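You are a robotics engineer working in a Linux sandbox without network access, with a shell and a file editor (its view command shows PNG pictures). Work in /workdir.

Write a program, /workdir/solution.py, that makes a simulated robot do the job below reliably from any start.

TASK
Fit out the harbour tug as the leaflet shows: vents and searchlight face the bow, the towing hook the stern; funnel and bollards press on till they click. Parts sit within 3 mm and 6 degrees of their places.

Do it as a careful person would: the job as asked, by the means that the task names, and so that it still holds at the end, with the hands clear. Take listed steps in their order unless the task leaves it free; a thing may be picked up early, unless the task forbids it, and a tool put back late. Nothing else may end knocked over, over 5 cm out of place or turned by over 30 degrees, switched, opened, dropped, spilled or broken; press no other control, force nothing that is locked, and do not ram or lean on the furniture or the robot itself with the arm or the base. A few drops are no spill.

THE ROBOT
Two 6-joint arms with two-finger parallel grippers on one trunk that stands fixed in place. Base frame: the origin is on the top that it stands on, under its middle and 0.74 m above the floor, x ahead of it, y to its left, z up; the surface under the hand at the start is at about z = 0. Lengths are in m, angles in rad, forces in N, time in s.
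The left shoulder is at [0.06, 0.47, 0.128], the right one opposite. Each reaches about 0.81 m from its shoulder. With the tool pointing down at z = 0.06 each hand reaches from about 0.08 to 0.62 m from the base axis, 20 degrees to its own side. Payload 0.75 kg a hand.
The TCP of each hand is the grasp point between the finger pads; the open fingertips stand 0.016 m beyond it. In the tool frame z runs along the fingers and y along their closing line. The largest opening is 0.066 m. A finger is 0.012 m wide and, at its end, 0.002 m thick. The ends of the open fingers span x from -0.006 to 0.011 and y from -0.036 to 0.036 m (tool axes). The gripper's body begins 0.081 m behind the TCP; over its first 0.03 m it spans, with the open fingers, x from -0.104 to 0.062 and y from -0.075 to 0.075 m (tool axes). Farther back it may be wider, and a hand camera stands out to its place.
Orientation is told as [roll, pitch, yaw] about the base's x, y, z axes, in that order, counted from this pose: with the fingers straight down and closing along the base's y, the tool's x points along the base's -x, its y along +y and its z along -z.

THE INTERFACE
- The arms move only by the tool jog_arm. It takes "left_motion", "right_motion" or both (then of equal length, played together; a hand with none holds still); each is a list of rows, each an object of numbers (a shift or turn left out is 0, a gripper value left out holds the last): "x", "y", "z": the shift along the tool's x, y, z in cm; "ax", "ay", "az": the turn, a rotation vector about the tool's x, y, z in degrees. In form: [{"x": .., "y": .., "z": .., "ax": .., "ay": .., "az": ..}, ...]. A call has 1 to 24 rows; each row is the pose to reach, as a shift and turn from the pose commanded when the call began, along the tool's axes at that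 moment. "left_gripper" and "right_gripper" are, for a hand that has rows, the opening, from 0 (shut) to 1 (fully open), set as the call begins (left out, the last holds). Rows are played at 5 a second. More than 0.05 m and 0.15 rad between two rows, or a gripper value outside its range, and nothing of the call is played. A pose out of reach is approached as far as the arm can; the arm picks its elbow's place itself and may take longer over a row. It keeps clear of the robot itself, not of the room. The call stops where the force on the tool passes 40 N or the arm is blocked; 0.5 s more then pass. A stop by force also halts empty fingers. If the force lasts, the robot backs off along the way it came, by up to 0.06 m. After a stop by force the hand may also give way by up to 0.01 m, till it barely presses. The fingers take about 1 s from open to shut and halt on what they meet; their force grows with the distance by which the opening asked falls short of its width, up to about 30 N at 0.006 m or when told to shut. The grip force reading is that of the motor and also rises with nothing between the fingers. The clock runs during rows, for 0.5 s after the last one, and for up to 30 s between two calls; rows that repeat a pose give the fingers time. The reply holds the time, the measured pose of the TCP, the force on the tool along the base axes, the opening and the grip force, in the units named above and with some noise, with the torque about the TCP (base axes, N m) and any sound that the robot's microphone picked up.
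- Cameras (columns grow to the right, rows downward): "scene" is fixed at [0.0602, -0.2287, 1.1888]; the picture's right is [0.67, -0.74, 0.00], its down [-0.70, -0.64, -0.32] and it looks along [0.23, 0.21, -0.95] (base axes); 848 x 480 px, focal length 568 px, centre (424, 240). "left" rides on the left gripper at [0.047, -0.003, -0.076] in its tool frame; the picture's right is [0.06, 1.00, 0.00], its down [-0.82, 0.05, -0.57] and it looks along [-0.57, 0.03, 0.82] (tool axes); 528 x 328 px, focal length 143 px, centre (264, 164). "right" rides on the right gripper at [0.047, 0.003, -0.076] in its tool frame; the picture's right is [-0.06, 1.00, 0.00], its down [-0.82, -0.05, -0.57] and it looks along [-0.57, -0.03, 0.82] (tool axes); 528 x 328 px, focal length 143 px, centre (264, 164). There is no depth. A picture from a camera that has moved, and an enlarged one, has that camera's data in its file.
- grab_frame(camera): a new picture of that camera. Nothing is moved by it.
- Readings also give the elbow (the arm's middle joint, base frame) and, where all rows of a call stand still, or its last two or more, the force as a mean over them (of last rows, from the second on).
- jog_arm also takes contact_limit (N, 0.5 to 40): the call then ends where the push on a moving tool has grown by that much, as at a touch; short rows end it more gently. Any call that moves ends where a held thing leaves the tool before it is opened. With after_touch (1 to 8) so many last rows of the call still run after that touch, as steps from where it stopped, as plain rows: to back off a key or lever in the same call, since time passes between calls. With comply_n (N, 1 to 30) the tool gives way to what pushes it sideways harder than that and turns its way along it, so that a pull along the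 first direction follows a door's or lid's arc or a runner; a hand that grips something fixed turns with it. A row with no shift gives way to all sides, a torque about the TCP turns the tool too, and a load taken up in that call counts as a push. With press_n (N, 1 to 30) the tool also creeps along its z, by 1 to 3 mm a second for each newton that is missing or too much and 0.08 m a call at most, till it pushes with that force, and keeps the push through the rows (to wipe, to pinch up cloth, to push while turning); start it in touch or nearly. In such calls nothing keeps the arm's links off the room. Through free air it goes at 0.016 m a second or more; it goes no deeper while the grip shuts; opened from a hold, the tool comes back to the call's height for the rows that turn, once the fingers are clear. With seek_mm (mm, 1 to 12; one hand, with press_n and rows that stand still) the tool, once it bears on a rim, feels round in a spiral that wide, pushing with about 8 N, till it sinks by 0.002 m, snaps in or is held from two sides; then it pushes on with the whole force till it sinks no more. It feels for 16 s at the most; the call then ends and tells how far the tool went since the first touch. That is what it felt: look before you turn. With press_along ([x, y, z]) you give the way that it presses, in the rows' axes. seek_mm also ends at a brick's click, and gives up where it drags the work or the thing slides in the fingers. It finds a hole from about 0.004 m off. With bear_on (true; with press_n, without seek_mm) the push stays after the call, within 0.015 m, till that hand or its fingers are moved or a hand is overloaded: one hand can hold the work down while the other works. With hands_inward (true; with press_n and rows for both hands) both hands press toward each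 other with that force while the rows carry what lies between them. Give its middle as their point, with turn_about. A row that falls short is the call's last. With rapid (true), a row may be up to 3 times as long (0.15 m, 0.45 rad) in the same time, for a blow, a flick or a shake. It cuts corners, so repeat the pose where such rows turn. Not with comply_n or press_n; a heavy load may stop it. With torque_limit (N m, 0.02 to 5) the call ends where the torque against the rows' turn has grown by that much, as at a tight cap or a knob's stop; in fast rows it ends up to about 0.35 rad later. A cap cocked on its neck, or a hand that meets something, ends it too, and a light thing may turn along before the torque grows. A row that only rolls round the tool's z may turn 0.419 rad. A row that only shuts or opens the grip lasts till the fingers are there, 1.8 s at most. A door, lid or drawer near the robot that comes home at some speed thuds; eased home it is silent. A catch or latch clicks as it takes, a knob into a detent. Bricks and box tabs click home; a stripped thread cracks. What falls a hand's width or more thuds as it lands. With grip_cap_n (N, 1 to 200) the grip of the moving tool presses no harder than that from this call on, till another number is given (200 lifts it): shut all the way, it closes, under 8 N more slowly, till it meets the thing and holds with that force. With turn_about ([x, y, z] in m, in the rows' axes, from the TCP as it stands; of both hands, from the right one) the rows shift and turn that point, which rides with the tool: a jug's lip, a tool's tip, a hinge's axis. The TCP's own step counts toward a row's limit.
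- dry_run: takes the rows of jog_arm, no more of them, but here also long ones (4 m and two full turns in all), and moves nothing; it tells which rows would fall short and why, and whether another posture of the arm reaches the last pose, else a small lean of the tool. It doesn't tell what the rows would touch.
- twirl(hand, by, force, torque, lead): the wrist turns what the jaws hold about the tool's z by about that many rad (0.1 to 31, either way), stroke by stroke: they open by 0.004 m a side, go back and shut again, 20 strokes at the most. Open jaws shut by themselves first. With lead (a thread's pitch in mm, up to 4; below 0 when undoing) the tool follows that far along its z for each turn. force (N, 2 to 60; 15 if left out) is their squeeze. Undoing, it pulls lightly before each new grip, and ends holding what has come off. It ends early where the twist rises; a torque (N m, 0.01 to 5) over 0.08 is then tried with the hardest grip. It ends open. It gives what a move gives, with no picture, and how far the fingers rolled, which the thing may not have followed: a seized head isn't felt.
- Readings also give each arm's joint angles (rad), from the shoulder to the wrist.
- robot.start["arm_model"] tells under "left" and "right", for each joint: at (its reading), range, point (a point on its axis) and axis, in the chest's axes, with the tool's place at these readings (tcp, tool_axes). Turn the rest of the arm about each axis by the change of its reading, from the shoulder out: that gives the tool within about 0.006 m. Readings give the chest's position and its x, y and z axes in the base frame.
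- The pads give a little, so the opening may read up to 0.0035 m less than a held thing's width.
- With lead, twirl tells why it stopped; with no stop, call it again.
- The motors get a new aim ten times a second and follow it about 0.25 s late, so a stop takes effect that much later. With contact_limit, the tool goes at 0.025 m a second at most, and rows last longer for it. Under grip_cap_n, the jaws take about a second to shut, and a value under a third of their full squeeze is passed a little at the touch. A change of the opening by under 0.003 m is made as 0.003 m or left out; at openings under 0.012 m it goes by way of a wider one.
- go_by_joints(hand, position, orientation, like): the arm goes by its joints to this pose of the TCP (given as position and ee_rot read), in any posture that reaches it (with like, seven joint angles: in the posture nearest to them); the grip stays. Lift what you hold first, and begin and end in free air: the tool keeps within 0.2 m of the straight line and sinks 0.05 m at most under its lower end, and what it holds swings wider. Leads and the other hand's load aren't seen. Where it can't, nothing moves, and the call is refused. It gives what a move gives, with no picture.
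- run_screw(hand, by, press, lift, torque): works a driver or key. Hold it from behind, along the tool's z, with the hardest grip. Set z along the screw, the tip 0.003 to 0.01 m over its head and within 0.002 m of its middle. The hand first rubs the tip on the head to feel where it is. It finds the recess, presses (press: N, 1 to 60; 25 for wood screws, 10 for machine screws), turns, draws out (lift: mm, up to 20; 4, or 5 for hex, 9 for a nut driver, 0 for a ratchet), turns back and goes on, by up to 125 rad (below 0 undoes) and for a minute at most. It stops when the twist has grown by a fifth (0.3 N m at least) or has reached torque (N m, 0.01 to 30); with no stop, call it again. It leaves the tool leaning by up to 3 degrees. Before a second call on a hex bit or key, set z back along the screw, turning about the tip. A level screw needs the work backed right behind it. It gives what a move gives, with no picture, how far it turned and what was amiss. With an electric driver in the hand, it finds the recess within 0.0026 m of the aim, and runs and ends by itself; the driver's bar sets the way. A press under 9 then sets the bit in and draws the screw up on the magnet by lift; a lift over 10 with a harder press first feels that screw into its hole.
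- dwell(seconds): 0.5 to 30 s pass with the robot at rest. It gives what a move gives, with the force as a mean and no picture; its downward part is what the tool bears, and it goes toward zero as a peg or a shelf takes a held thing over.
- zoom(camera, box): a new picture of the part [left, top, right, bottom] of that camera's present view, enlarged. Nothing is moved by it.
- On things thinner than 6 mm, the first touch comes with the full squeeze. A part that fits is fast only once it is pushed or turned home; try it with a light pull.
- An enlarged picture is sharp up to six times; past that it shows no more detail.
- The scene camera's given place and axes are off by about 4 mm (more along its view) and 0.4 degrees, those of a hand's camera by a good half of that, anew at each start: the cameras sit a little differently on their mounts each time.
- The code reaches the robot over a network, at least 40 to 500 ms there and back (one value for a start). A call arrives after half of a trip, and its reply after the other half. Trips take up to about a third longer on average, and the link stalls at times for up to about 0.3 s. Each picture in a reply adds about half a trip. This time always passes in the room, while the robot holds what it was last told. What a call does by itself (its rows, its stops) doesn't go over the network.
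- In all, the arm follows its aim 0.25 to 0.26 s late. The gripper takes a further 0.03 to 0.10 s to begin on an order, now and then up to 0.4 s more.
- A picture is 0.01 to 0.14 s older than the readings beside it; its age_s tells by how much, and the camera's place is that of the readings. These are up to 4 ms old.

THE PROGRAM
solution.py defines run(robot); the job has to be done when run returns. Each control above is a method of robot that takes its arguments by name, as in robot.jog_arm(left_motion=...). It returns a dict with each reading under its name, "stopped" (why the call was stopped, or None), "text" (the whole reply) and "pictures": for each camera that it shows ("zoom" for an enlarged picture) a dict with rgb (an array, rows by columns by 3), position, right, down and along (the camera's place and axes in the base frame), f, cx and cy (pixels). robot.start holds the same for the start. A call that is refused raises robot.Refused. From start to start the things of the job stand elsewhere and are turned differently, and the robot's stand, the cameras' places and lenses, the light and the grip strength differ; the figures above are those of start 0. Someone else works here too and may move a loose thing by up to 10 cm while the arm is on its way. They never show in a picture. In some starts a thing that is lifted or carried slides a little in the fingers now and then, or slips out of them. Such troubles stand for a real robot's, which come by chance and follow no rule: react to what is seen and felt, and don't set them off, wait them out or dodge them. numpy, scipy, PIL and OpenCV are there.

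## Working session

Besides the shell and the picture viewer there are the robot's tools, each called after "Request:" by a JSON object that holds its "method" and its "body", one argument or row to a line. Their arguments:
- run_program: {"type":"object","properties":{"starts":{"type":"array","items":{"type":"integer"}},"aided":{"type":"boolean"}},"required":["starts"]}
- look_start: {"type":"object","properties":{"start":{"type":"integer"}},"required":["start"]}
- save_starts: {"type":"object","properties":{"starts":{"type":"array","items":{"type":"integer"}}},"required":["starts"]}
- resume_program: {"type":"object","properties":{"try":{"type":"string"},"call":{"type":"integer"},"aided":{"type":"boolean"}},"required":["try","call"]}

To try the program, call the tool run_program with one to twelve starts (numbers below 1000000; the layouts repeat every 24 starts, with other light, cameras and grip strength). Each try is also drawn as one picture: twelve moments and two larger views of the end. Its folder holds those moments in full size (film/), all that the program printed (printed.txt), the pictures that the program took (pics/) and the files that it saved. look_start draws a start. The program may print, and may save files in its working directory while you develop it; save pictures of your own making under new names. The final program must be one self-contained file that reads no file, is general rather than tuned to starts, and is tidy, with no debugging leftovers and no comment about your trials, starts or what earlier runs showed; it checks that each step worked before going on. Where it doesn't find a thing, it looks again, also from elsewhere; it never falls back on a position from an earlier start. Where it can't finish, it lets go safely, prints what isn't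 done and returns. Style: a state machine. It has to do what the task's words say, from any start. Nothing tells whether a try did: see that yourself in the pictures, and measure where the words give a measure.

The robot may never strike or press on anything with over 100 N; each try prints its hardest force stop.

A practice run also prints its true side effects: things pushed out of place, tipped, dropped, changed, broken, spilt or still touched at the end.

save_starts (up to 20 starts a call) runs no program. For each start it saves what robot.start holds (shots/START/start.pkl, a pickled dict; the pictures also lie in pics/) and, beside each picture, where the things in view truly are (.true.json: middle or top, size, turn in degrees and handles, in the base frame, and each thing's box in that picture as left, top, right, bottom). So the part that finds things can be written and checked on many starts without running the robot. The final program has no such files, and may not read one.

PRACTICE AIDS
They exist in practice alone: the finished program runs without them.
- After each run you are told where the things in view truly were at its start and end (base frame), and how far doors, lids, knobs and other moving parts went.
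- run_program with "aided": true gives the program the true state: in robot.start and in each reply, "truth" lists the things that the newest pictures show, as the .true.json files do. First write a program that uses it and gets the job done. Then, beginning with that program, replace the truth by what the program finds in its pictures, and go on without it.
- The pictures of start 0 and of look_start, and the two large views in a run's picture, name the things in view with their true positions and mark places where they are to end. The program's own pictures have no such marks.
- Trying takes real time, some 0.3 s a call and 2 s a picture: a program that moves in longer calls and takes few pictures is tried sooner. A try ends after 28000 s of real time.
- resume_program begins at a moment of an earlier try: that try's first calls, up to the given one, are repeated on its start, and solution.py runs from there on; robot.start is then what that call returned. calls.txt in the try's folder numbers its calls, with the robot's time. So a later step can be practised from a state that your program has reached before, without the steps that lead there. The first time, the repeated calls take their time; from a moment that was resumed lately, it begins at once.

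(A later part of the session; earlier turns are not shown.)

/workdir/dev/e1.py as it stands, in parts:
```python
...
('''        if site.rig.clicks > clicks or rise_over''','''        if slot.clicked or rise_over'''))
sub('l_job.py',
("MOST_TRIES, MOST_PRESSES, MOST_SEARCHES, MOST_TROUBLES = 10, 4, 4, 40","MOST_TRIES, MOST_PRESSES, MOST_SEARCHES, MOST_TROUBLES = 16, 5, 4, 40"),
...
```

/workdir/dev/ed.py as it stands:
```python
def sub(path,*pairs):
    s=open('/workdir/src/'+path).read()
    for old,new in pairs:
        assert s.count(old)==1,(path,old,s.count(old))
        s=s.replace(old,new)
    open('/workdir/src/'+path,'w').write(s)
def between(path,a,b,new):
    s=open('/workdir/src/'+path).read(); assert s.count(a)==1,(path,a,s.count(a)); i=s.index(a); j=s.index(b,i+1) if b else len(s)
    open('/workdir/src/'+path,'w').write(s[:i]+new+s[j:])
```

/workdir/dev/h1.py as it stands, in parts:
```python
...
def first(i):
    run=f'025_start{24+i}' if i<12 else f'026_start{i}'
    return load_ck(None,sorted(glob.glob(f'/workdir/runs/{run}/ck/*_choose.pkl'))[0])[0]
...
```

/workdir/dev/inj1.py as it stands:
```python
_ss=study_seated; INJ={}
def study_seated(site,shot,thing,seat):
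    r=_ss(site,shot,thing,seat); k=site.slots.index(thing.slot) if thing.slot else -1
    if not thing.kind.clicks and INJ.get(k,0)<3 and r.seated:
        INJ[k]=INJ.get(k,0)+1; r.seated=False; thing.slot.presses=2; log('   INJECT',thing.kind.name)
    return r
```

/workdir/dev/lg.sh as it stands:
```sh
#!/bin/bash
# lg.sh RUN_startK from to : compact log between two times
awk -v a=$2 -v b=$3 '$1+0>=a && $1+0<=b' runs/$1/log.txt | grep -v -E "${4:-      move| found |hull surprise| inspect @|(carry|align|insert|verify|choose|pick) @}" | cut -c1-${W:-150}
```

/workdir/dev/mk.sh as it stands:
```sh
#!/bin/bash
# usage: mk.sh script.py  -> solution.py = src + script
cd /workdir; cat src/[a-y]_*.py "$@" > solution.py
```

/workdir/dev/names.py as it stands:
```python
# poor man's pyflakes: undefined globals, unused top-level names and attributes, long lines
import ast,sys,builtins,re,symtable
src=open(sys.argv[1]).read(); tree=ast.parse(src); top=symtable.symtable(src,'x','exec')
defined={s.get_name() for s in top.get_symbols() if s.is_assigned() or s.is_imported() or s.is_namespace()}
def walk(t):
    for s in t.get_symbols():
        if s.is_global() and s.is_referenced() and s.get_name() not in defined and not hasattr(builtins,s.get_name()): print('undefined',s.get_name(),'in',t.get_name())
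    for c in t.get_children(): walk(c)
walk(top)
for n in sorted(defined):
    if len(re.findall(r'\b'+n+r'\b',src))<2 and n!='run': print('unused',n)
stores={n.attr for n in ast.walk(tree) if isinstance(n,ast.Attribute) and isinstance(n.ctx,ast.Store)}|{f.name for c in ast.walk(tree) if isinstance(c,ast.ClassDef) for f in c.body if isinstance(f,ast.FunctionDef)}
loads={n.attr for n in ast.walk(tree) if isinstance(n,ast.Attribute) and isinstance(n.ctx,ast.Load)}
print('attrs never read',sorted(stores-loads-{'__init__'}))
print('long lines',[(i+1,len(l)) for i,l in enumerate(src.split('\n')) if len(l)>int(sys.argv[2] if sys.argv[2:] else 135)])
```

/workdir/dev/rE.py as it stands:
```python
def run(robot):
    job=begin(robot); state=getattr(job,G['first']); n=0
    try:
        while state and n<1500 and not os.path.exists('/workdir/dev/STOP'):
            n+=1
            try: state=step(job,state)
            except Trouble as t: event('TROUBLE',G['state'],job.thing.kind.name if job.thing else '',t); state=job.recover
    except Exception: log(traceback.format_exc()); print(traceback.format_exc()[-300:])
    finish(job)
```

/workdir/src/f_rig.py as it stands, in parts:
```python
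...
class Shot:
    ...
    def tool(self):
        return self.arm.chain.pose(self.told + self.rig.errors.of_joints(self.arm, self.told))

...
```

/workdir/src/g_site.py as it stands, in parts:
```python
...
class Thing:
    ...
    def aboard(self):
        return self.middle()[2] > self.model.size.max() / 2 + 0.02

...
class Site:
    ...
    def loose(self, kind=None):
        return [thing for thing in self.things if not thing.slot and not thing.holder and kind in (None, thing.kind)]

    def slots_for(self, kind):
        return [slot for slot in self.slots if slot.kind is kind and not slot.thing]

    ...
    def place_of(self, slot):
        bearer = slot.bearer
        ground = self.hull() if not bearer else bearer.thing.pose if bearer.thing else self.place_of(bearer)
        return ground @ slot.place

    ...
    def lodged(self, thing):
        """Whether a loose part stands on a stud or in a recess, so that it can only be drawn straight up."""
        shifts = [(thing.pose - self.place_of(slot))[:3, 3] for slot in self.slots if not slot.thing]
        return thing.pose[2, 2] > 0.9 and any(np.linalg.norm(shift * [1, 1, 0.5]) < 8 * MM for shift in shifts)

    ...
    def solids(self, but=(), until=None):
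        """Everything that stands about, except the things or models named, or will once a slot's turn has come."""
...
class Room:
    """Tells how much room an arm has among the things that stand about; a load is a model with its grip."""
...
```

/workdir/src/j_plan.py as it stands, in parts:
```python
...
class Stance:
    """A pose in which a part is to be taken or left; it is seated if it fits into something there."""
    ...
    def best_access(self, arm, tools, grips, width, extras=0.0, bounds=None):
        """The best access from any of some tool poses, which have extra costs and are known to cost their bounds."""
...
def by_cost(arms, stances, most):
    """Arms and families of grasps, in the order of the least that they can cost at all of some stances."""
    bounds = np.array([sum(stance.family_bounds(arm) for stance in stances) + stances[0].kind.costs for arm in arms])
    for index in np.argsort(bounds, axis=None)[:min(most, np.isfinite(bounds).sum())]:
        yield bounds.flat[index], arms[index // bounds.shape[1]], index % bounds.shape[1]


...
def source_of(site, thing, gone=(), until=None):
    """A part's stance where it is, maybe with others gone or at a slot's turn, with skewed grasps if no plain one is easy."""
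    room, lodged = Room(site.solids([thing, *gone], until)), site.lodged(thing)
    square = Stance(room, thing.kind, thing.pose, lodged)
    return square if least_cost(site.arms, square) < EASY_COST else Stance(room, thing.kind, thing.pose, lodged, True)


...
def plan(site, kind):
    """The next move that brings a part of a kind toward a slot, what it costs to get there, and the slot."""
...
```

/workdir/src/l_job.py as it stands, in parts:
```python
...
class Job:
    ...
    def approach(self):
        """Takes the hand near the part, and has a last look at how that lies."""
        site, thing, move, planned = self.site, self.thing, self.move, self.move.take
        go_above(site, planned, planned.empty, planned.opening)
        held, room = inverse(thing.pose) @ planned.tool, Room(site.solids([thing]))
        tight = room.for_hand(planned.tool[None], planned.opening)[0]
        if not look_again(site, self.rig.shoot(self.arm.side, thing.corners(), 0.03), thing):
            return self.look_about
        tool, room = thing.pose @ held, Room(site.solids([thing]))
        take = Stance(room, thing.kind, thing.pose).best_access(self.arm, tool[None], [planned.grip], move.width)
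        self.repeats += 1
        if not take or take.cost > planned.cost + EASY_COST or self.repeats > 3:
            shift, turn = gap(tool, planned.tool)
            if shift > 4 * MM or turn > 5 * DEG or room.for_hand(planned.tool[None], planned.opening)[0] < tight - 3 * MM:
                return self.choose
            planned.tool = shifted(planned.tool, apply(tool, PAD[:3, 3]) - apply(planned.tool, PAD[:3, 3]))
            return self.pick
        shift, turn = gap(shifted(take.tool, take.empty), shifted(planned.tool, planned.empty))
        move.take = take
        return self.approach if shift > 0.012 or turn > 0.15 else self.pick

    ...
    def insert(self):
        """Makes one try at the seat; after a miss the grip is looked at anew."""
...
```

```bash
cd /workdir; sed -n 75,244p src/e_arm.py
```

```text
        wrist = T[..., :3, 3] - HAND * T[..., :3, 2]
        swing, out = np.arctan2(wrist[..., 1], wrist[..., 0]), np.hypot(wrist[..., 0], wrist[..., 1])
        lift, elbow = self.bends(out, wrist[..., 2])
        M = np.swapaxes(spin(2, swing) @ spin(1, lift + elbow), -1, -2) @ T[..., :3, :3]
        q = np.stack([self.sense * swing, lift, elbow, self.sense * np.arctan2(M[..., 1, 2], M[..., 0, 2]),
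                      np.arccos(np.clip(M[..., 2, 2], -1, 1)),
                      self.sense * np.arctan2(M[..., 2, 1], -M[..., 2, 0])], -1)
        slack = np.minimum(q - self.limits[:, 0], self.limits[:, 1] - q).min(-1)
        others = (elbow - 0.5, q[..., 4] - 0.25, 2.0 - np.abs(q[..., 3]), 2.3 - np.abs(swing), 3 * (out - 0.12))
        return q, np.min([slack, *others], 0)

    def jacobian(self, q):
        """The tool's speed and spin in the base frame for each joint."""
        places, axes, T = self.links(q)
        return np.swapaxes(np.concatenate([np.cross(axes, T[..., None, :3, 3] - places), axes], -1), -1, -2)

    def weight(self, q):
        """Roughly the torque that the arm's own weight puts on each joint."""
        places, axes, T = self.links(q)
        masses = ((1, 0.8, places[..., 1:3, :].mean(-2)), (2, 0.75, places[..., 2:4, :].mean(-2)),
                  (5, 0.9, T[..., :3, 3] - 0.11 * T[..., :3, 2] - 0.01 * T[..., :3, 0]))
        return sum((np.arange(6) <= last) * (np.cross(centre[..., None, :] - places, -9.81 * mass * UP) * axes).sum(-1)
                   for last, mass, centre in masses)


class Arm:
    """Moves one arm along true joint angles, allowing for its offsets, its sag and its friction."""

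    def __init__(self, rig, side):
        self.rig, self.side = rig, side
        start = rig.robot.start
        self.motors, self.chain = (Chain(start["arm_model"][side], start["chest position"]) for _ in range(2))
        self.mount = inverse(self.told_pose()) @ camera_pose(start["pictures"][side])
        self.aim = self.told_pose()
        doubt = np.tile([1.0, 0.6, 1.0, 0.3], (6, 1))
        doubt[3:, 1] = 3.0
        self.habits = np.r_[USUAL_LEAD.ravel(), np.zeros(3)]
        self.habits_cov = np.diag(np.r_[1e-3 * doubt.ravel(), [STRAY] * 3] ** 2)
        self.load, self.shunned = None, []
        self.adrift = self.aim_guessed = True

    def told_pose(self):
        reading = self.rig.reading
        axes = Rotation.from_euler("xyz", reading[self.side + "_ee_rot"]).as_matrix() @ DOWNWARD
        return frame(reading[self.side + "_position"], axes)

    def told_joints(self):
        return self.motors.solve(self.told_pose())[0]

    def joints(self):
        q = self.told_joints()
        return q + self.rig.errors.of_joints(self, q)

    def pose(self):
        return self.chain.pose(self.joints())

    def lens(self):
        """The camera's pose in the tool frame."""
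        return self.mount @ from_twist(self.rig.errors.of_mount(self))

    def opening(self):
        return self.rig.reading[self.side + "_grip_width"]

    def pushes_down(self):
        return self.rig.reading[self.side + "_force"][2]

    def lead_terms(self, q, sense):
        weight = self.chain.weight(q)
        return np.stack([np.ones_like(weight), weight, sense, sense * np.abs(weight)], -1)

    def forget_stray(self, kept):
        scale = np.r_[np.ones(24), [kept] * 3]
        self.habits = scale * self.habits
        self.habits_cov = np.outer(scale, scale) * self.habits_cov + np.diag(1 - scale ** 2) * STRAY ** 2

    def learn_habits(self, sense, stuck):
        """Learns how the joints trail their aims, from those that turned or stuck as a move through free air ended."""
        q = self.told_joints()
        terms, lead = self.lead_terms(q, sense), self.motors.solve(self.aim)[0] - q
        yields = np.linalg.inv(self.motors.jacobian(q))[:, :3]
        for j in np.nonzero(sense)[0]:
            row = np.r_[np.outer(np.eye(6)[j], terms[j]).ravel(), -yields[j]]
            pull = self.habits_cov @ row
            doubt, miss = row @ pull + 0.0025 ** 2, lead[j] - row @ self.habits
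            if miss ** 2 < 14 * doubt and (not stuck[j] or miss * sense[j] > 0):
                self.habits = self.habits + pull * miss / doubt
                self.habits_cov = self.habits_cov - np.outer(pull, pull) / doubt

    def take_up(self):
        """Gives the arm a known aim, a little above where it stands, if the robot finds a way there."""
        self.adrift, here = False, self.told_pose()
        for aim in (shifted(here, 0.02 * UP), here):
            try:
                self.rig.call("go_by_joints", hand=self.side, position=aim[:3, 3].tolist(),
                              orientation=Rotation.from_matrix(aim[:3, :3] @ DOWNWARD).as_euler("xyz").tolist(),
                              like=self.rig.reading[self.side + "_joint angles"])
            except Trouble:
                continue
            self.aim, self.aim_guessed = aim, False
            return

    def play(self, aims, opening=None, **options):
        """Sends poses to the motors as rows; tells why the arm was stopped, if it was."""
        if opening is not None:
            options[self.side + "_gripper"] = float(np.clip(opening / FULL_OPENING, 0, 1))
        while len(aims):
            rows, last = [], self.aim
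            for aim in aims[:24]:
                twist = to_twist(inverse(self.aim) @ aim)
                if rows and np.linalg.norm(twist[3:]) > 2.6:
                    break
                rows.append(dict(zip(("x", "y", "z", "ax", "ay", "az"), np.r_[twist[:3] * 100, twist[3:] / DEG].tolist())))
                last = aim
            reading = self.rig.call("jog_arm", **{self.side + "_motion": rows}, **options)
            self.aim, aims = last, aims[len(rows):]
            if reading["stopped"] or "out of reach" in reading["text"]:
                for arm in self.rig.arms.values():
                    arm.aim, arm.adrift, arm.aim_guessed = arm.told_pose(), True, True
                return reading["stopped"] or "the arm fell short"
        return None

    def follow(self, path, pace=0.04, push=None, opening=None, rest=0, **options):
        """Goes along true joint angles at pace m a row; push is a force to bear on something with at the end."""
        if self.adrift:
            raise Trouble("the arm was stopped")
        here, path = self.told_joints(), np.atleast_2d(path)
        path = np.r_[[here], path - self.rig.errors.of_joints(self, path)]
        sense = np.clip(np.diff(path, axis=0) / 0.0015, -1, 1)
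        for k in range(1, len(sense)):
            sense[k] = np.where(np.abs(sense[k]) < 1, np.clip(sense[k - 1] + 2 * sense[k], -1, 1), sense[k])
        self.forget_stray(STRAY_KEPT ** (1 + len(sense) / 6))
        aims = path[1:] + (self.lead_terms(path[1:], sense) * self.habits[:24].reshape(6, 4)).sum(-1)
        if push is not None:
            aims[-1] += self.chain.jacobian(path[-1])[:3].T @ push / JOINT_STIFFNESS
        aims = np.r_[[self.motors.solve(shifted(self.aim, self.habits[24:]))[0]], aims]
        fine = np.concatenate([np.linspace(a, b, int(np.abs(b - a).max() / 0.02) + 2)[1:] for a, b in zip(aims, aims[1:])])
        fine = np.r_[aims[:1], fine]
        poses = self.motors.pose(fine)
        turn = Rotation.from_matrix(np.swapaxes(poses[:-1, :3, :3], 1, 2) @ poses[1:, :3, :3]).magnitude()
        shift = np.linalg.norm(np.diff(poses[:, :3, 3], axis=0), axis=1)
        length = np.r_[0, np.cumsum(np.maximum(shift / pace, turn / min(0.14, 8 * pace)) + 1e-9)]
        marks = np.linspace(0, length[-1], int(np.ceil(length[-1])) + 1)[1:]
        rows = self.motors.pose(np.array([np.interp(marks, length, joint) for joint in fine.T]).T)
        rows[:, :3, 3] -= self.habits[24:]
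        stopped = self.play(list(rows) + [rows[-1]] * rest, opening, **options)
        if not self.adrift and push is None and not options:
            turned, least = (self.told_joints() - here, 0.0015) if len(path) < 6 else (path[-1] - path[-4], 0.015)
            stuck = (np.abs(turned) <= least) & (np.abs(path[-1] - here) > 0.002) & (len(path) < 6)
            self.learn_habits(np.where(stuck, np.sign(path[-1] - here), np.sign(turned) * (np.abs(turned) > least)), stuck)
        return stopped

    def straight(self, start, end):
        """Joint angles along a straight line between two tool poses, or None where it leaves the reach."""
        shift, turn = gap(start, end)
        shares = np.linspace(0, 1, int(max(shift / 0.012, turn / 0.08)) + 2)[1:]
        path, slack = self.chain.solve(np.array([blend(start, end, share) for share in shares]))
        jumps = np.abs(np.diff(np.r_[[self.chain.solve(start)[0]], path], axis=0)).max()
        return path if slack.min() > -0.03 and jumps < 0.6 else None

    def slide(self, target, pace=0.02, **options):
        """Takes the tool straight to a pose."""
        path = self.straight(self.pose(), target)
        if path is None:
            raise Trouble("the way leaves the arm's reach")
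        return self.follow(path, pace, **options)

    def set_fingers(self, opening, force=200):
        for _ in range(3):
            if not self.play([self.aim] * (3 + int(abs(opening - self.opening()) / 0.012)), opening, grip_cap_n=force):
                break
```

```bash
cd /workdir; grep -n "Stance(" src/*.py | cut -c1-170; cat > /tmp/e2.py <<'E'
import sys; sys.path.insert(0,'/workdir/dev')
from ed import *
sub('l_job.py',
('''        take = Stance(room, thing.kind, thing.pose).best_access(self.arm, tool[None], [planned.grip], move.width)
''','''        source = Stance(room, thing.kind, thing.pose, site.lodged(thing))
        take = source.best_access(self.arm, tool[None], [planned.grip], move.width)
'''))
E
python3 /tmp/e2.py; dev/mk.sh dev/log.py dev/inj1.py dev/rE.py; W=190 dev/lg.sh 054_start3242 1260 1390 "hull surprise| found |      move" | head -70
```

```text
src/j_plan.py:241:    square = Stance(room, thing.kind, thing.pose, lodged)
src/j_plan.py:242:    return square if least_cost(site.arms, square) < EASY_COST else Stance(room, thing.kind, thing.pose, lodged, True)
src/j_plan.py:294:            second = best_move(arms, thing, Stance(target.room, kind, pose), target, limit)
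src/j_plan.py:295:            first = second and best_move(arms, thing, source, Stance(source.room, kind, pose), limit - second.cost)
src/j_plan.py:305:            move = best_move(site.arms, thing, source, Stance(source.room, thing.kind, pose))
src/j_plan.py:317:    targets = (Stance(source.room, thing.kind, frame(place) @ upright) for _, place in free_places(site, thing, ())[:4])
src/j_plan.py:326:    targets = {slot: Stance(room, kind, site.place_of(slot), True) for slot in site.slots_for(kind)}
src/j_plan.py:344:    target = Stance(Room(site.solids([thing], slot)), thing.kind, site.place_of(slot), True)
src/j_plan.py:393:            stance = Stance(room, thing.kind, poses[k])
src/j_plan.py:403:    return (Stance(Room(site.solids()), move.thing.kind, take.tool @ grip),
src/j_plan.py:427:    tools, stance, found = pointing(top, (0, 0.12, 0.25)), Stance(Room(site.solids([thing])), thing.kind, thing.pose), []
src/j_plan.py:485:    stance = Stance(room, thing.kind, thing.pose)
src/j_plan.py:498:            last = Stance(room, thing.kind, shifted(thing.pose, slide + 4 * MM * unit(slide))).way_empty(arm, back, 0.0)[1]
src/l_job.py:188:        take = Stance(room, thing.kind, thing.pose).best_access(self.arm, tool[None], [planned.grip], move.width)
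1260.6 verify @998
1260.6    ground [ 0.1 -0.2 -0.   0.  -0.   0. ]
1260.6    #373 seated True deckhouse sup0.87 n457 tint0.78 sh0.89 s514 [-1.  -0.1  0.2  0.1  0.1  0. ] v [-9053. -5373. -8814.]
1260.6 choose @1000
1260.6 plan_move @1000
1260.6 approach @1000 cowl vent left w13 [7d o14 c1.5 sk0|8d o14 c1.2] seat [495. 143.  21.]
1269.2    #374 confirm cowl vent sup0.96 n107 tint0.75 sh1.00 s87 [-0.2 -0.1 -0.1 -0.   0.1 -0.7]
1269.2 pick @1003
1276.8    grasp True cowl vent w 12.4 of 13.0
1278.2 carry @1009
1280.7 align @1010
1280.7    #375 grip sup0.70 n231 tint0.77 sh1.00 s88 [ 0.5 -0.4 -3.   0.7  2.7  0.4] w 12.4
1280.7    ground [ 0.2 -0.1 -0.1 -0.  -0.   0. ]
1280.7 insert @1013
1285.2    bear 2.5 left 8.3 at [10.5  1.1 10.6 -1.1 -1.6  1.1]
1286.2    TRY cowl vent False 1 [11.6 -0.1 12.  -1.3 -1.7  1.2] rise 12.5 lean 3
1286.2    #378 grip sup0.81 n168 tint0.70 sh0.53 s76 [-0.8  0.1 -0.2 -0.4  2.2 -0.4] w 12.5
1286.2 insert @1019
1290.3    bear 2.5 left 7.8 at [11.   1.4 10.1 -1.1 -1.6  1.2]
1291.4    TRY cowl vent False 2 [10.6  1.2 11.6 -1.1 -1.5  1.4] rise 11.9 lean 1
1291.4    #379 grip sup0.82 n154 tint0.65 sh0.48 s67 [-0.1  0.1  0.  -0.5  1.2 -0.2] w 12.5
1293.5 carry @1027
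1294.3 align @1028
1294.3    #380 grip sup0.70 n209 tint0.68 sh0.87 s79 [ 0.2 -0.   0.   0.1  0.4 -0.1] w 12.5
1294.3    ground [-0.7  0.5 -0.1 -0.1  0.1  0. ]
1294.3 insert @1031
1299.1    bear 2.5 left 6.5 at [ 1.1 -0.6  8.9 -0.6 -0.6 -0. ]
1300.1    TRY cowl vent False 3 [ 1.1 -0.8 12.8 -0.8 -0.7 -0. ] rise 13.0 lean 1
1300.1    #383 grip sup0.76 n148 tint0.68 sh0.59 s63 [-0.6 -0.  -0.1 -0.3  1.3  0.1] w 12.5
1300.1 insert @1037
1302.3    bear 2.5 left 6.5 at [ 0.4 -0.2  8.8 -0.3 -0.5  0.2]
1303.3    TRY cowl vent False 4 [ 0.3 -0.1 13.  -0.3 -0.6  0.3] rise 13.2 lean 1
1303.3    #384 grip sup0.73 n173 tint0.69 sh0.73 s70 [ 0.3  0.  -0.  -0.   1.1  0.3] w 12.4
1303.3 insert @1041
1305.5    bear 2.5 left 9.0 at [ 1.3 -1.1 11.4 -0.7 -0.7  0. ]
1306.5    TRY cowl vent False 5 [ 2.5 -0.9 12.7 -0.9 -0.9  0. ] rise 13.0 lean 3
1306.5    #385 grip sup0.83 n139 tint0.61 sh0.53 s62 [ 0.   0.  -0.  -0.   0.   0.1] w 12.4
1306.5 insert @1045
1310.3    bear 2.5 left 9.0 at [ 0.4 -0.4 11.3 -0.8 -0.8  0. ]
1311.3    TRY cowl vent False 6 [ 0.1 -0.4 12.3 -0.8 -0.8  0. ] rise 12.6 lean 3
1311.3    #386 grip sup0.78 n159 tint0.64 sh0.71 s67 [ 0.1  0.2 -0.  -0.3  0.1 -0. ] w 12.4
1313.4 carry @1053
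1314.2 align @1054
1314.2    #387 grip sup0.70 n188 tint0.73 sh0.92 s78 [-1.   0.1  0.1 -0.1 -1.7 -0.2] w 12.4
1314.2    ground [ 0.1  0.6  2.9 -0.2 -0.2 -0.1]
1314.2 insert @1057
1318.6    bear 2.5 left -3.0 at [-0.9  0.8 -0.6 -0.2  0.  -0.2]
1320.0    bear 9.0 left -3.4 at [-0.9  0.7 -3.4 -0.2  0.1 -0.3]
1320.0    #390 grip None [0. 0. 0. 0. 0. 0.] w 12.4
1320.0 EVENT grip not seen cowl vent 390
1320.0    TRY cowl vent True 7 [-0.9  0.7 -3.4 -0.2  0.1 -0.3] rise -3.4 lean 1
1323.1    bear 3.0 left 0.0 at [-0.1  0.7 -0.5 -0.5 -0.4 -0.3]
1323.1    PLAY cowl vent [-0.8  1.  -0.6] [-0.1  0.7 -0.5]
1329.0 verify @1071
1329.0    ground [ 0.1  0.7 -0.2  0.  -0.1  0. ]
1329.0 EVENT    #393 seated False cowl vent sup0.00 n0 tint0.00 sh0.00 s0 [0. 0. 0. 0. 0. 0.] v [-123.  -82. -107.]
1329.0 feel @1074
1329.0 EVENT feel cowl vent
1333.6 verify @1076
1342.7    ground [-0.5 -0.4  0.3 -0.1  0.  -0.2]
1342.7    #396 seated True cowl vent sup0.68 n96 tint0.57 sh0.61 s27 [-0.3  0.4 -0.1  0.  -0.   1.5] v [-146. -108. -135.]
1342.7 choose @1082
1342.7 plan_move @1082
1342.7 approach @1082 cowl vent left w13 [11d o24 c6.6 side sk16|8d o6 c3.0] seat [392. 135. 121.]
1382.0    #397 confirm cowl vent sup0.00 n0 tint0.00 sh0.00 s0 [0. 0. 0. 0. 0. 0.]
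1382.0 pick @1086
1385.4 EVENT    grasp False cowl vent w 36.8 of 13.0
1387.8 look_about @1091
1387.8 EVENT look_about cowl vent
1387.8 search_deck @1093
```

```bash
cd /workdir; cat > /tmp/e3.py <<'E'
import sys; sys.path.insert(0,'/workdir/dev')
from ed import *
between('j_plan.py','def plan(site, kind):','    for thing, slot, (source, target) in pairs:','''def plan(site, kind):
    """The next move that brings a part of a kind toward a slot, its cost and the slot; a stray one aboard comes first."""
    things = [thing for thing in site.loose(kind) if thing.aboard()][:1] or site.loose(kind)
    arms, room, best = site.arms, Room(site.solids(things)), (None, np.inf, None)
    sources = {thing: source_of(site, thing) for thing in things}
    targets = {slot: Stance(room, kind, site.place_of(slot), True) for slot in site.slots_for(kind)}
    pairs = [(thing, slot, (sources[thing], targets[slot])) for thing in sources for slot in targets]
    pairs.sort(key=lambda pair: min((bound for bound, _, _ in by_cost(arms, pair[2], 1)), default=np.inf))
''')
E
python3 /tmp/e3.py; sed -n 318,342p src/j_plan.py; dev/mk.sh dev/log.py dev/inj1.py dev/rE.py
```

```text
    return min((move_by_stages(site, thing, source, target) for target in targets), key=lambda found: found[1])[0]


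def plan(site, kind):
    """The next move that brings a part of a kind toward a slot, its cost and the slot; a stray one aboard comes first."""
    things = [thing for thing in site.loose(kind) if thing.aboard()][:1] or site.loose(kind)
    arms, room, best = site.arms, Room(site.solids(things)), (None, np.inf, None)
    sources = {thing: source_of(site, thing) for thing in things}
    targets = {slot: Stance(room, kind, site.place_of(slot), True) for slot in site.slots_for(kind)}
    pairs = [(thing, slot, (sources[thing], targets[slot])) for thing in sources for slot in targets]
    pairs.sort(key=lambda pair: min((bound for bound, _, _ in by_cost(arms, pair[2], 1)), default=np.inf))
    for thing, slot, (source, target) in pairs:
        move = best_move(arms, thing, source, target, best[1] - 0.3)
        best = (move, move.cost, slot) if move else best
    for thing, slot, (source, target) in pairs:
        staging = STAGING_COST * (1 + thing.moves)
        if best[1] < staging + 4 * kind.clicks or best[0] and not best[0].target.seated:
            break
        move, cost = move_by_stages(site, thing, source, target, best[1] - staging)
        best = (move, cost + staging, slot) if move else best
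    return best


def fetch(site, thing, keep_clear=()):
    """A move that takes a part to where it will be easy to fit from."""
```

Request:
{"method": "run_program", "body": {
  "starts": [3243,3244,3245,3246]
}}

```text
start 3243: the program ran to its end; ended at 2161 s after 1620 calls; force stops 0; side effects: none; picture: runs/055_start3243/film.png
truly, at the start (base frame, m): ballast weight middle [0.126, -0.041, 0.011], turned 2.0 degrees; drive motor middle [0.334, 0.391, 0.014], turned -112.0 degrees; battery pack middle [0.254, -0.283, 0.013], turned -47.0 degrees; radio receiver middle [0.207, 0.166, 0.011], turned -1.0 degrees; engine casing middle [0.133, 0.069, 0.023], turned 71.0 degrees; cowl vent middle [0.271, 0.173, 0.021], turned 54.0 degrees; cowl vent middle [0.39, 0.397, 0.021], turned -38.0 degrees; deckhouse middle [0.567, -0.317, 0.025], turned 107.0 degrees; wheelhouse middle [0.124, -0.124, 0.02], turned 12.0 degrees; wheelhouse roof middle [0.254, -0.036, 0.01], turned 88.0 degrees; tug searchlight middle [0.491, -0.192, 0.013], turned -92.0 degrees; mast middle [0.365, -0.206, 0.065], turned -151.0 degrees; anchor winch middle [0.504, -0.14, 0.015], turned 140.0 degrees; towing post middle [0.27, 0.126, 0.014], turned -21.0 degrees; lifeboat middle [0.09, 0.341, 0.013], turned 33.0 degrees; funnel middle [0.477, 0.124, 0.016], turned 153.0 degrees
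truly, at the end (base frame, m): ballast weight middle [0.37, 0.087, 0.075], turned 90.0 degrees; radio receiver middle [0.37, -0.013, 0.075], turned -90.0 degrees; engine casing middle [0.37, 0.109, 0.087], turned -90.0 degrees; cowl vent middle [0.352, 0.132, 0.121], turned -91.0 degrees; cowl vent middle [0.389, 0.133, 0.121], turned -90.0 degrees; deckhouse middle [0.37, 0.008, 0.089], turned -90.0 degrees; wheelhouse middle [0.37, -0.009, 0.126], turned 90.0 degrees; wheelhouse roof middle [0.369, -0.009, 0.15], turned 90.0 degrees; tug searchlight middle [0.369, -0.009, 0.164], turned -90.0 degrees; mast middle [0.37, -0.06, 0.143], turned 90.0 degrees; anchor winch middle [0.37, -0.105, 0.093], turned -90.0 degrees; towing post middle [0.37, 0.174, 0.092], turned -90.0 degrees; lifeboat middle [0.37, 0.225, 0.091], turned 90.0 degrees; funnel middle [0.37, 0.089, 0.131], turned 136.0 degrees; deck bollard middle [0.407, 0.215, 0.089], turned -174.0 degrees; deck bollard middle [0.333, 0.215, 0.089], turned 178.0 degrees
The tug is fitted out.
fitted 20 time 2160.9 real 2277 cpu 155

start 3244: the program ran to its end; ended at 2216 s after 1616 calls; force stops 0; side effects: none; picture: runs/055_start3244/film.png
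truly, at the start (base frame, m): ballast weight middle [0.394, 0.202, 0.011], turned 71.0 degrees; drive motor middle [0.277, 0.121, 0.014], turned -36.0 degrees; battery pack middle [0.467, -0.208, 0.013], turned 88.0 degrees; radio receiver middle [0.094, -0.175, 0.011], turned -145.0 degrees; engine casing middle [0.073, 0.104, 0.023], turned 171.0 degrees; cowl vent middle [0.445, 0.191, 0.021], turned 67.0 degrees; deckhouse middle [0.121, -0.029, 0.025], turned -27.0 degrees; wheelhouse middle [0.435, -0.307, 0.02], turned -98.0 degrees; wheelhouse roof middle [0.582, -0.312, 0.01], turned 170.0 degrees; tug searchlight middle [0.421, -0.412, 0.013], turned -96.0 degrees; mast middle [0.336, -0.325, 0.065], turned 173.0 degrees; anchor winch middle [0.235, -0.12, 0.015], turned -180.0 degrees; towing post middle [0.193, 0.183, 0.014], turned 68.0 degrees; lifeboat middle [0.272, 0.333, 0.013], turned 82.0 degrees; funnel middle [0.467, 0.263, 0.016], turned 43.0 degrees; deck bollard middle [0.07, 0.224, 0.008], turned 112.0 degrees
truly, at the end (base frame, m): engine casing middle [0.37, 0.009, 0.087], turned -90.0 degrees; cowl vent middle [0.388, 0.032, 0.121], turned -90.0 degrees; cowl vent middle [0.352, 0.032, 0.121], turned -90.0 degrees; deckhouse middle [0.37, -0.093, 0.089], turned -90.0 degrees; wheelhouse middle [0.37, -0.109, 0.126], turned -90.0 degrees; wheelhouse roof middle [0.37, -0.109, 0.15], turned 90.0 degrees; tug searchlight middle [0.37, -0.11, 0.164], turned -90.0 degrees; mast middle [0.37, -0.16, 0.143], turned -90.0 degrees; anchor winch middle [0.37, -0.205, 0.093], turned 89.0 degrees; towing post middle [0.37, 0.074, 0.092], turned -89.0 degrees; lifeboat middle [0.37, 0.125, 0.091], turned 90.0 degrees; funnel middle [0.37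, -0.011, 0.131], turned 105.0 degrees; deck bollard middle [0.407, 0.115, 0.089], turned 177.0 degrees; deck bollard middle [0.333, 0.115, 0.089], turned 170.0 degrees; deck bollard middle [0.41, -0.172, 0.089], turned -176.0 degrees; deck bollard middle [0.33, -0.172, 0.089], turned -20.0 degrees
The tug is fitted out.
fitted 20 time 2216.3 real 2346 cpu 152

start 3245: the program ran to its end; ended at 2150 s after 1526 calls; force stops 0; side effects: none; picture: runs/055_start3245/film.png
truly, at the start (base frame, m): ballast weight middle [0.157, -0.073, 0.011], turned -103.0 degrees; drive motor middle [0.35, 0.221, 0.014], turned 114.0 degrees; battery pack middle [0.208, 0.014, 0.013], turned -19.0 degrees; radio receiver middle [0.223, -0.073, 0.011], turned 62.0 degrees; engine casing middle [0.445, 0.07, 0.023], turned -19.0 degrees; cowl vent middle [0.293, 0.262, 0.021], turned -63.0 degrees; cowl vent middle [0.046, 0.12, 0.021], turned -10.0 degrees; deckhouse middle [0.078, -0.279, 0.025], turned 69.0 degrees; wheelhouse middle [0.303, -0.481, 0.02], turned 23.0 degrees; wheelhouse roof middle [0.434, -0.249, 0.01], turned 34.0 degrees; tug searchlight middle [0.091, -0.047, 0.013], turned 166.0 degrees; mast middle [0.268, -0.317, 0.065], turned -152.0 degrees; anchor winch middle [0.241, -0.254, 0.015], turned -22.0 degrees; towing post middle [0.221, -0.125, 0.014], turned -34.0 degrees; lifeboat middle [0.088, 0.187, 0.013], turned -151.0 degrees; funnel middle [0.193, 0.171, 0.016], turned 10.0 degrees
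truly, at the end (base frame, m): engine casing middle [0.32, 0.008, 0.087], turned -90.0 degrees; cowl vent middle [0.339, 0.031, 0.121], turned -90.0 degrees; cowl vent middle [0.302, 0.032, 0.121], turned -90.0 degrees; deckhouse middle [0.32, -0.092, 0.089], turned -90.0 degrees; wheelhouse middle [0.32, -0.108, 0.126], turned -90.0 degrees; wheelhouse roof middle [0.32, -0.107, 0.15], turned 90.0 degrees; tug searchlight middle [0.32, -0.108, 0.164], turned -90.0 degrees; mast middle [0.32, -0.16, 0.143], turned 90.0 degrees; anchor winch middle [0.32, -0.205, 0.093], turned -90.0 degrees; towing post middle [0.32, 0.074, 0.092], turned -90.0 degrees; lifeboat middle [0.32, 0.125, 0.091], turned -90.0 degrees; funnel middle [0.32, -0.012, 0.131], turned -151.0 degrees; deck bollard middle [0.28, -0.172, 0.089], turned -48.0 degrees; deck bollard middle [0.36, -0.172, 0.089], turned -161.0 degrees; deck bollard middle [0.357, 0.115, 0.089], turned 170.0 degrees; deck bollard middle [0.283, 0.115, 0.089], turned 165.0 degrees
The tug is fitted out.
fitted 20 time 2149.5 real 2218 cpu 121

start 3246: the program ran to its end; ended at 2621 s after 1752 calls; force stops 0; side effects: none; picture: runs/055_start3246/film.png
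truly, at the start (base frame, m): ballast weight middle [0.128, 0.272, 0.011], turned 76.0 degrees; drive motor middle [0.168, -0.005, 0.014], turned 3.0 degrees; battery pack middle [0.443, -0.191, 0.013], turned 131.0 degrees; radio receiver middle [0.249, 0.21, 0.011], turned -141.0 degrees; engine casing middle [0.259, 0.353, 0.023], turned -167.0 degrees; cowl vent middle [0.429, 0.235, 0.021], turned -15.0 degrees; cowl vent middle [0.082, -0.01, 0.021], turned -39.0 degrees; deckhouse middle [0.47, -0.329, 0.025], turned -35.0 degrees; wheelhouse middle [0.436, -0.081, 0.02], turned -172.0 degrees; wheelhouse roof middle [-0.022, -0.203, 0.01], turned -76.0 degrees; tug searchlight middle [0.19, 0.045, 0.013], turned 6.0 degrees; mast middle [0.249, -0.269, 0.065], turned 14.0 degrees; anchor winch middle [0.13, -0.242, 0.015], turned -169.0 degrees; towing post middle [0.238, -0.124, 0.014], turned 102.0 degrees; lifeboat middle [0.179, 0.16, 0.013], turned 139.0 degrees; funnel middle [0.431, 0.125, 0.016], turned 2.0 degrees
truly, at the end (base frame, m): ballast weight middle [0.32, 0.038, 0.075], turned 90.0 degrees; drive motor middle [0.32, 0.079, 0.078], turned 90.0 degrees; radio receiver middle [0.32, -0.063, 0.075], turned -90.0 degrees; engine casing middle [0.321, 0.058, 0.087], turned -90.0 degrees; cowl vent middle [0.339, 0.081, 0.121], turned -90.0 degrees; cowl vent middle [0.303, 0.081, 0.121], turned -90.0 degrees; deckhouse middle [0.319, -0.043, 0.089], turned -90.0 degrees; wheelhouse middle [0.319, -0.058, 0.126], turned -90.0 degrees; wheelhouse roof middle [0.32, -0.058, 0.15], turned -90.0 degrees; tug searchlight middle [0.32, -0.058, 0.164], turned -91.0 degrees; mast middle [0.32, -0.11, 0.143], turned -90.0 degrees; anchor winch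 middle [0.32, -0.155, 0.093], turned 90.0 degrees; towing post middle [0.32, 0.124, 0.092], turned -89.0 degrees; lifeboat middle [0.32, 0.175, 0.091], turned -90.0 degrees; funnel middle [0.321, 0.038, 0.131], turned -149.0 degrees; deck bollard middle [0.357, 0.165, 0.089], turned 171.0 degrees
The tug is fitted out.
fitted 20 time 2620.8 real 2692 cpu 134
```

```bash
cd /workdir; for k in 3243 3244 3245 3246; do echo == $k; grep -v "s mend" runs/055_start$k/events.txt | cut -c1-170; grep -c "approach @" runs/055_start$k/log.txt;  grep "approach @.* side " runs/055_start$k/log.txt | cut -c1-140; done
```

```text
== 3243
1998s    #532 seated False wheelhouse roof sup0.71 n359 tint0.82 sh1.00 s136 [ 1.1  1.5 -0.5  0.1 -0.1 -0.3] v [-1126.]
46
 816.4 approach @578 bollard right w12 [37d o15 c3.6 side sk0|38d o15 c2.1] stage [ 327. -152.    7.]
== 3244
193s    #77 seated False drive motor sup0.69 n431 tint0.43 sh1.00 s114 [-3.3  1.   2.  -0.4  9.5  0.3] v [-731.]
228s    #88 seated False drive motor sup0.67 n435 tint0.46 sh1.00 s109 [-2.1  1.5  1.9  0.6  8.9 -0.2] v [-1276.]
553s TROUBLE carry engine casing stopped in row 1 (left hand): the held thing left the tool; the commanded pose is now the measured one
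554s find_dropped engine casing
1298s look_about cowl vent
44
== 3245
420s    grasp False radio receiver w 26.8 of 22.0
424s look_about radio receiver
1382s feel cowl vent
44
== 3246
623s TROUBLE carry deckhouse stopped in row 5 (right hand): the held thing left the tool; the commanded pose is now the measured one
625s find_dropped deckhouse
632s look_about deckhouse
1308s    grasp False towing post w 18.6 of 14.0
1312s look_about towing post
1580s TROUBLE pick cowl vent the arm fell short
2171s    #492 seated False wheelhouse roof sup0.78 n357 tint0.83 sh1.00 s138 [ 1.2  1.7 -0.   0.1 -0.  -0.1] v [-866.]
2175s    #495 seated False wheelhouse roof sup0.80 n274 tint0.79 sh1.00 s153 [ 1.2  2.8  0.8  0.2  0.1 -0.2] v [-967.]
2179s    #498 seated False wheelhouse roof sup0.74 n304 tint0.83 sh1.00 s145 [ 1.   1.6 -0.5 -0.1 -0.  -0.1] v [-1064.]
50
```

```bash
cd /workdir; W=260 dev/lg.sh 055_start3246 1560 1600 "hull surprise| found " | head -40; echo; W=190 dev/lg.sh 055_start3246 1290 1325 "hull surprise" | head -30; echo; W=190 dev/lg.sh 055_start3245 405 440 "hull surprise" | head -30
```

```text
1560.4       move [ 0.2 -0.3  0.2  0.1  0.  -0. ] push 3 [1.4, -1.4, 6.6]
1560.4    bear 3.0 left 0.2 at [ 0.2 -0.2 -0.4  0.1  0.  -0.5]
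1560.4    PLAY cowl vent [-1.1  1.2 -0.6] [ 0.2 -0.2 -0.4]
1561.4       move [-0.  -0.  -0.1 -0.1 -0.   0. ] push 2 [9.0, -13.9, 3.1]
1564.7       move [ 0.4 -0.1 -1.3  0.2  0.  -0.2]  
1564.7 verify @1008
1564.7    ground [ 0.5 -0.4 -0.3  0.  -0.2 -0.7]
1564.7    #336 seated True cowl vent sup0.79 n203 tint0.74 sh1.00 s73 [-0.2  0.6 -0.5  0.5  0.2  0.4] v [-474. -539. -543.]
1564.7 choose @1011
1564.7 plan_move @1011
1564.7 approach @1011 cowl vent left w13 [30d o22 c2.5 sk0|30d o14 c3.5] seat [ 81. -10.  21.]
1576.3    #337 confirm cowl vent sup0.56 n153 tint0.24 sh1.00 s23 [ 0.6 -1.8  0.1  0.1  0.3 -0.4]
1576.3 pick @1014
1577.9       move [-0.6  0.3  0.3  0.1 -0.1 -0.3]  
1579.1       move [ 0.2 -0.2 -0.5  0.   0.1 -0.1]  
1580.1       move [ 1.3  1.5  2.8  0.   0.1 -0.1]  
1580.1 EVENT TROUBLE pick cowl vent the arm fell short
1580.1 recover @1017
1583.9 inspect @1020
1583.9 choose @1020
1583.9 plan_move @1020
1583.9 approach @1020 cowl vent right w13 [30d o22 c2.0 sk0|30d o22 c2.1] stage [ 82. -12.  22.]
1599.2    #338 confirm cowl vent sup0.61 n160 tint0.23 sh1.00 s31 [-0.7  0.1 -0.3 -0.1  0.2 -0.2]
1599.2 pick @1024

1293.5 verify @827
1293.5    ground [ 0.2 -0.3 -0.1 -0.1 -0.  -0. ]
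1293.5    #274 seated True deckhouse sup0.89 n415 tint0.77 sh0.89 s536 [-0.4 -0.4  0.2  0.2 -0.1 -0.1] v [-5938. -3602. -5717.]
1293.5 choose @829
1293.5 plan_move @829
1293.5 approach @829 towing post right w14 [30d o30 c1.8 sk0|30d o30 c2.0] stage [ 237. -125.   15.]
1298.9    #275 confirm towing post sup0.72 n128 tint0.65 sh1.00 s67 [ 0.5  0.8  0.4  0.1 -0.1 -1.3]
1298.9 pick @831
1300.7       move [-0.7  0.6 -0.4 -0.1  0.3 -0.1]  
1302.0       move [-0.4 -0.5 -1.  -0.3 -0.   0.1]  
1303.0       move [ 0.3  0.4 -0.9  0.1 -0.   0.1]  
1308.4 EVENT    grasp False towing post w 18.6 of 14.0
1312.0       move [ 1.  -0.3 -0.6 -0.  -0.1  0.1]  
1312.0 look_about @838
1312.0 EVENT look_about towing post
1312.0    #277 found towing post [ 236. -124.   14.] up1.0 sh1.00 True
1312.0 search_deck @840
1312.0 inspect @840
1312.0 choose @840
1312.0 plan_move @840
1312.0 approach @840 towing post left w14 [25d o11 c8.8 sk24|8d o14 c0.1] seat [ 236. -124.   15.]
1323.9    #278 confirm towing post sup0.63 n129 tint0.60 sh1.00 s56 [ 0.5 -0.6  0.4  0.  -0.2  1.6]
1323.9 pick @843

 405.7    ground [ 0.1 -0.4 -0.3 -0.2 -0.1 -0. ]
 405.7    #119 seated True radio receiver sup0.82 n229 tint0.39 sh1.00 s80 [ 0.   0.  -0.4  0.  -0.3 -0.3] v [-486.]
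 405.7    INJECT radio receiver
 405.7 verify @286
 408.6    ground [-0.2  0.2  0.3  0.   0.   0.1]
 408.6    #121 seated True radio receiver sup0.86 n190 tint0.64 sh1.00 s88 [-0.3 -0.8 -0.1  0.8  0.1 -0.2] v [-565.]
 408.6    INJECT radio receiver
 408.6 mend @289
 408.6 EVENT mend radio receiver
 408.6 choose @289
 408.6 plan_move @289
 408.6 approach @289 radio receiver right w22 [0d o14 c0.1 sk0|0d o14 c0.0] seat [ 319. -113.   75.]
 412.3    #122 confirm radio receiver sup0.88 n158 tint0.87 sh1.00 s130 [-1.   0.7 -0.6  0.2  0.1 -0.5]
 412.3 pick @291
 413.8       move [ 2.  -0.7  0.2 -0.3 -0.2  0.2]  
 414.9       move [ 0.3  0.8  2.4 -0.1 -0.1 -0.2]  
 416.1       move [-0.1  0.6 -1.  -0.  -0.2 -0.2]  
 420.2 EVENT    grasp False radio receiver w 26.8 of 22.0
 423.7       move [ 0.4 -1.2  0.1 -0.   0.1 -0. ]  
 423.7 look_about @298
 423.7 EVENT look_about radio receiver
 423.7    #123 found radio receiver [ 319. -113.   75.] up1.0 sh1.00 True
 423.7 search_deck @300
 423.7 inspect @300
 423.7 choose @300
 423.7 plan_move @300
 423.7 approach @300 radio receiver right w22 [2d o14 c0.1 sk0|0d o14 c0.0] seat [ 319. -113.   75.]
 431.2    #125 confirm radio receiver sup0.92 n138 tint0.86 sh1.00 s118 [-0.3 -1.1 -0.1 -1.7  0.8 -0.1]
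 431.2 pick @303
 432.7       move [ 0.9 -0.8 -0.6  0.1 -0.  -0. ]  
```

```bash
cd /workdir; dev/mk.sh; python3 dev/names.py solution.py; dev/mk.sh dev/log.py dev/rE.py; df -h /workdir | tail -1
```

```text
attrs never read []
long lines []
/dev/vda        252G   26G   56G  32% /
```

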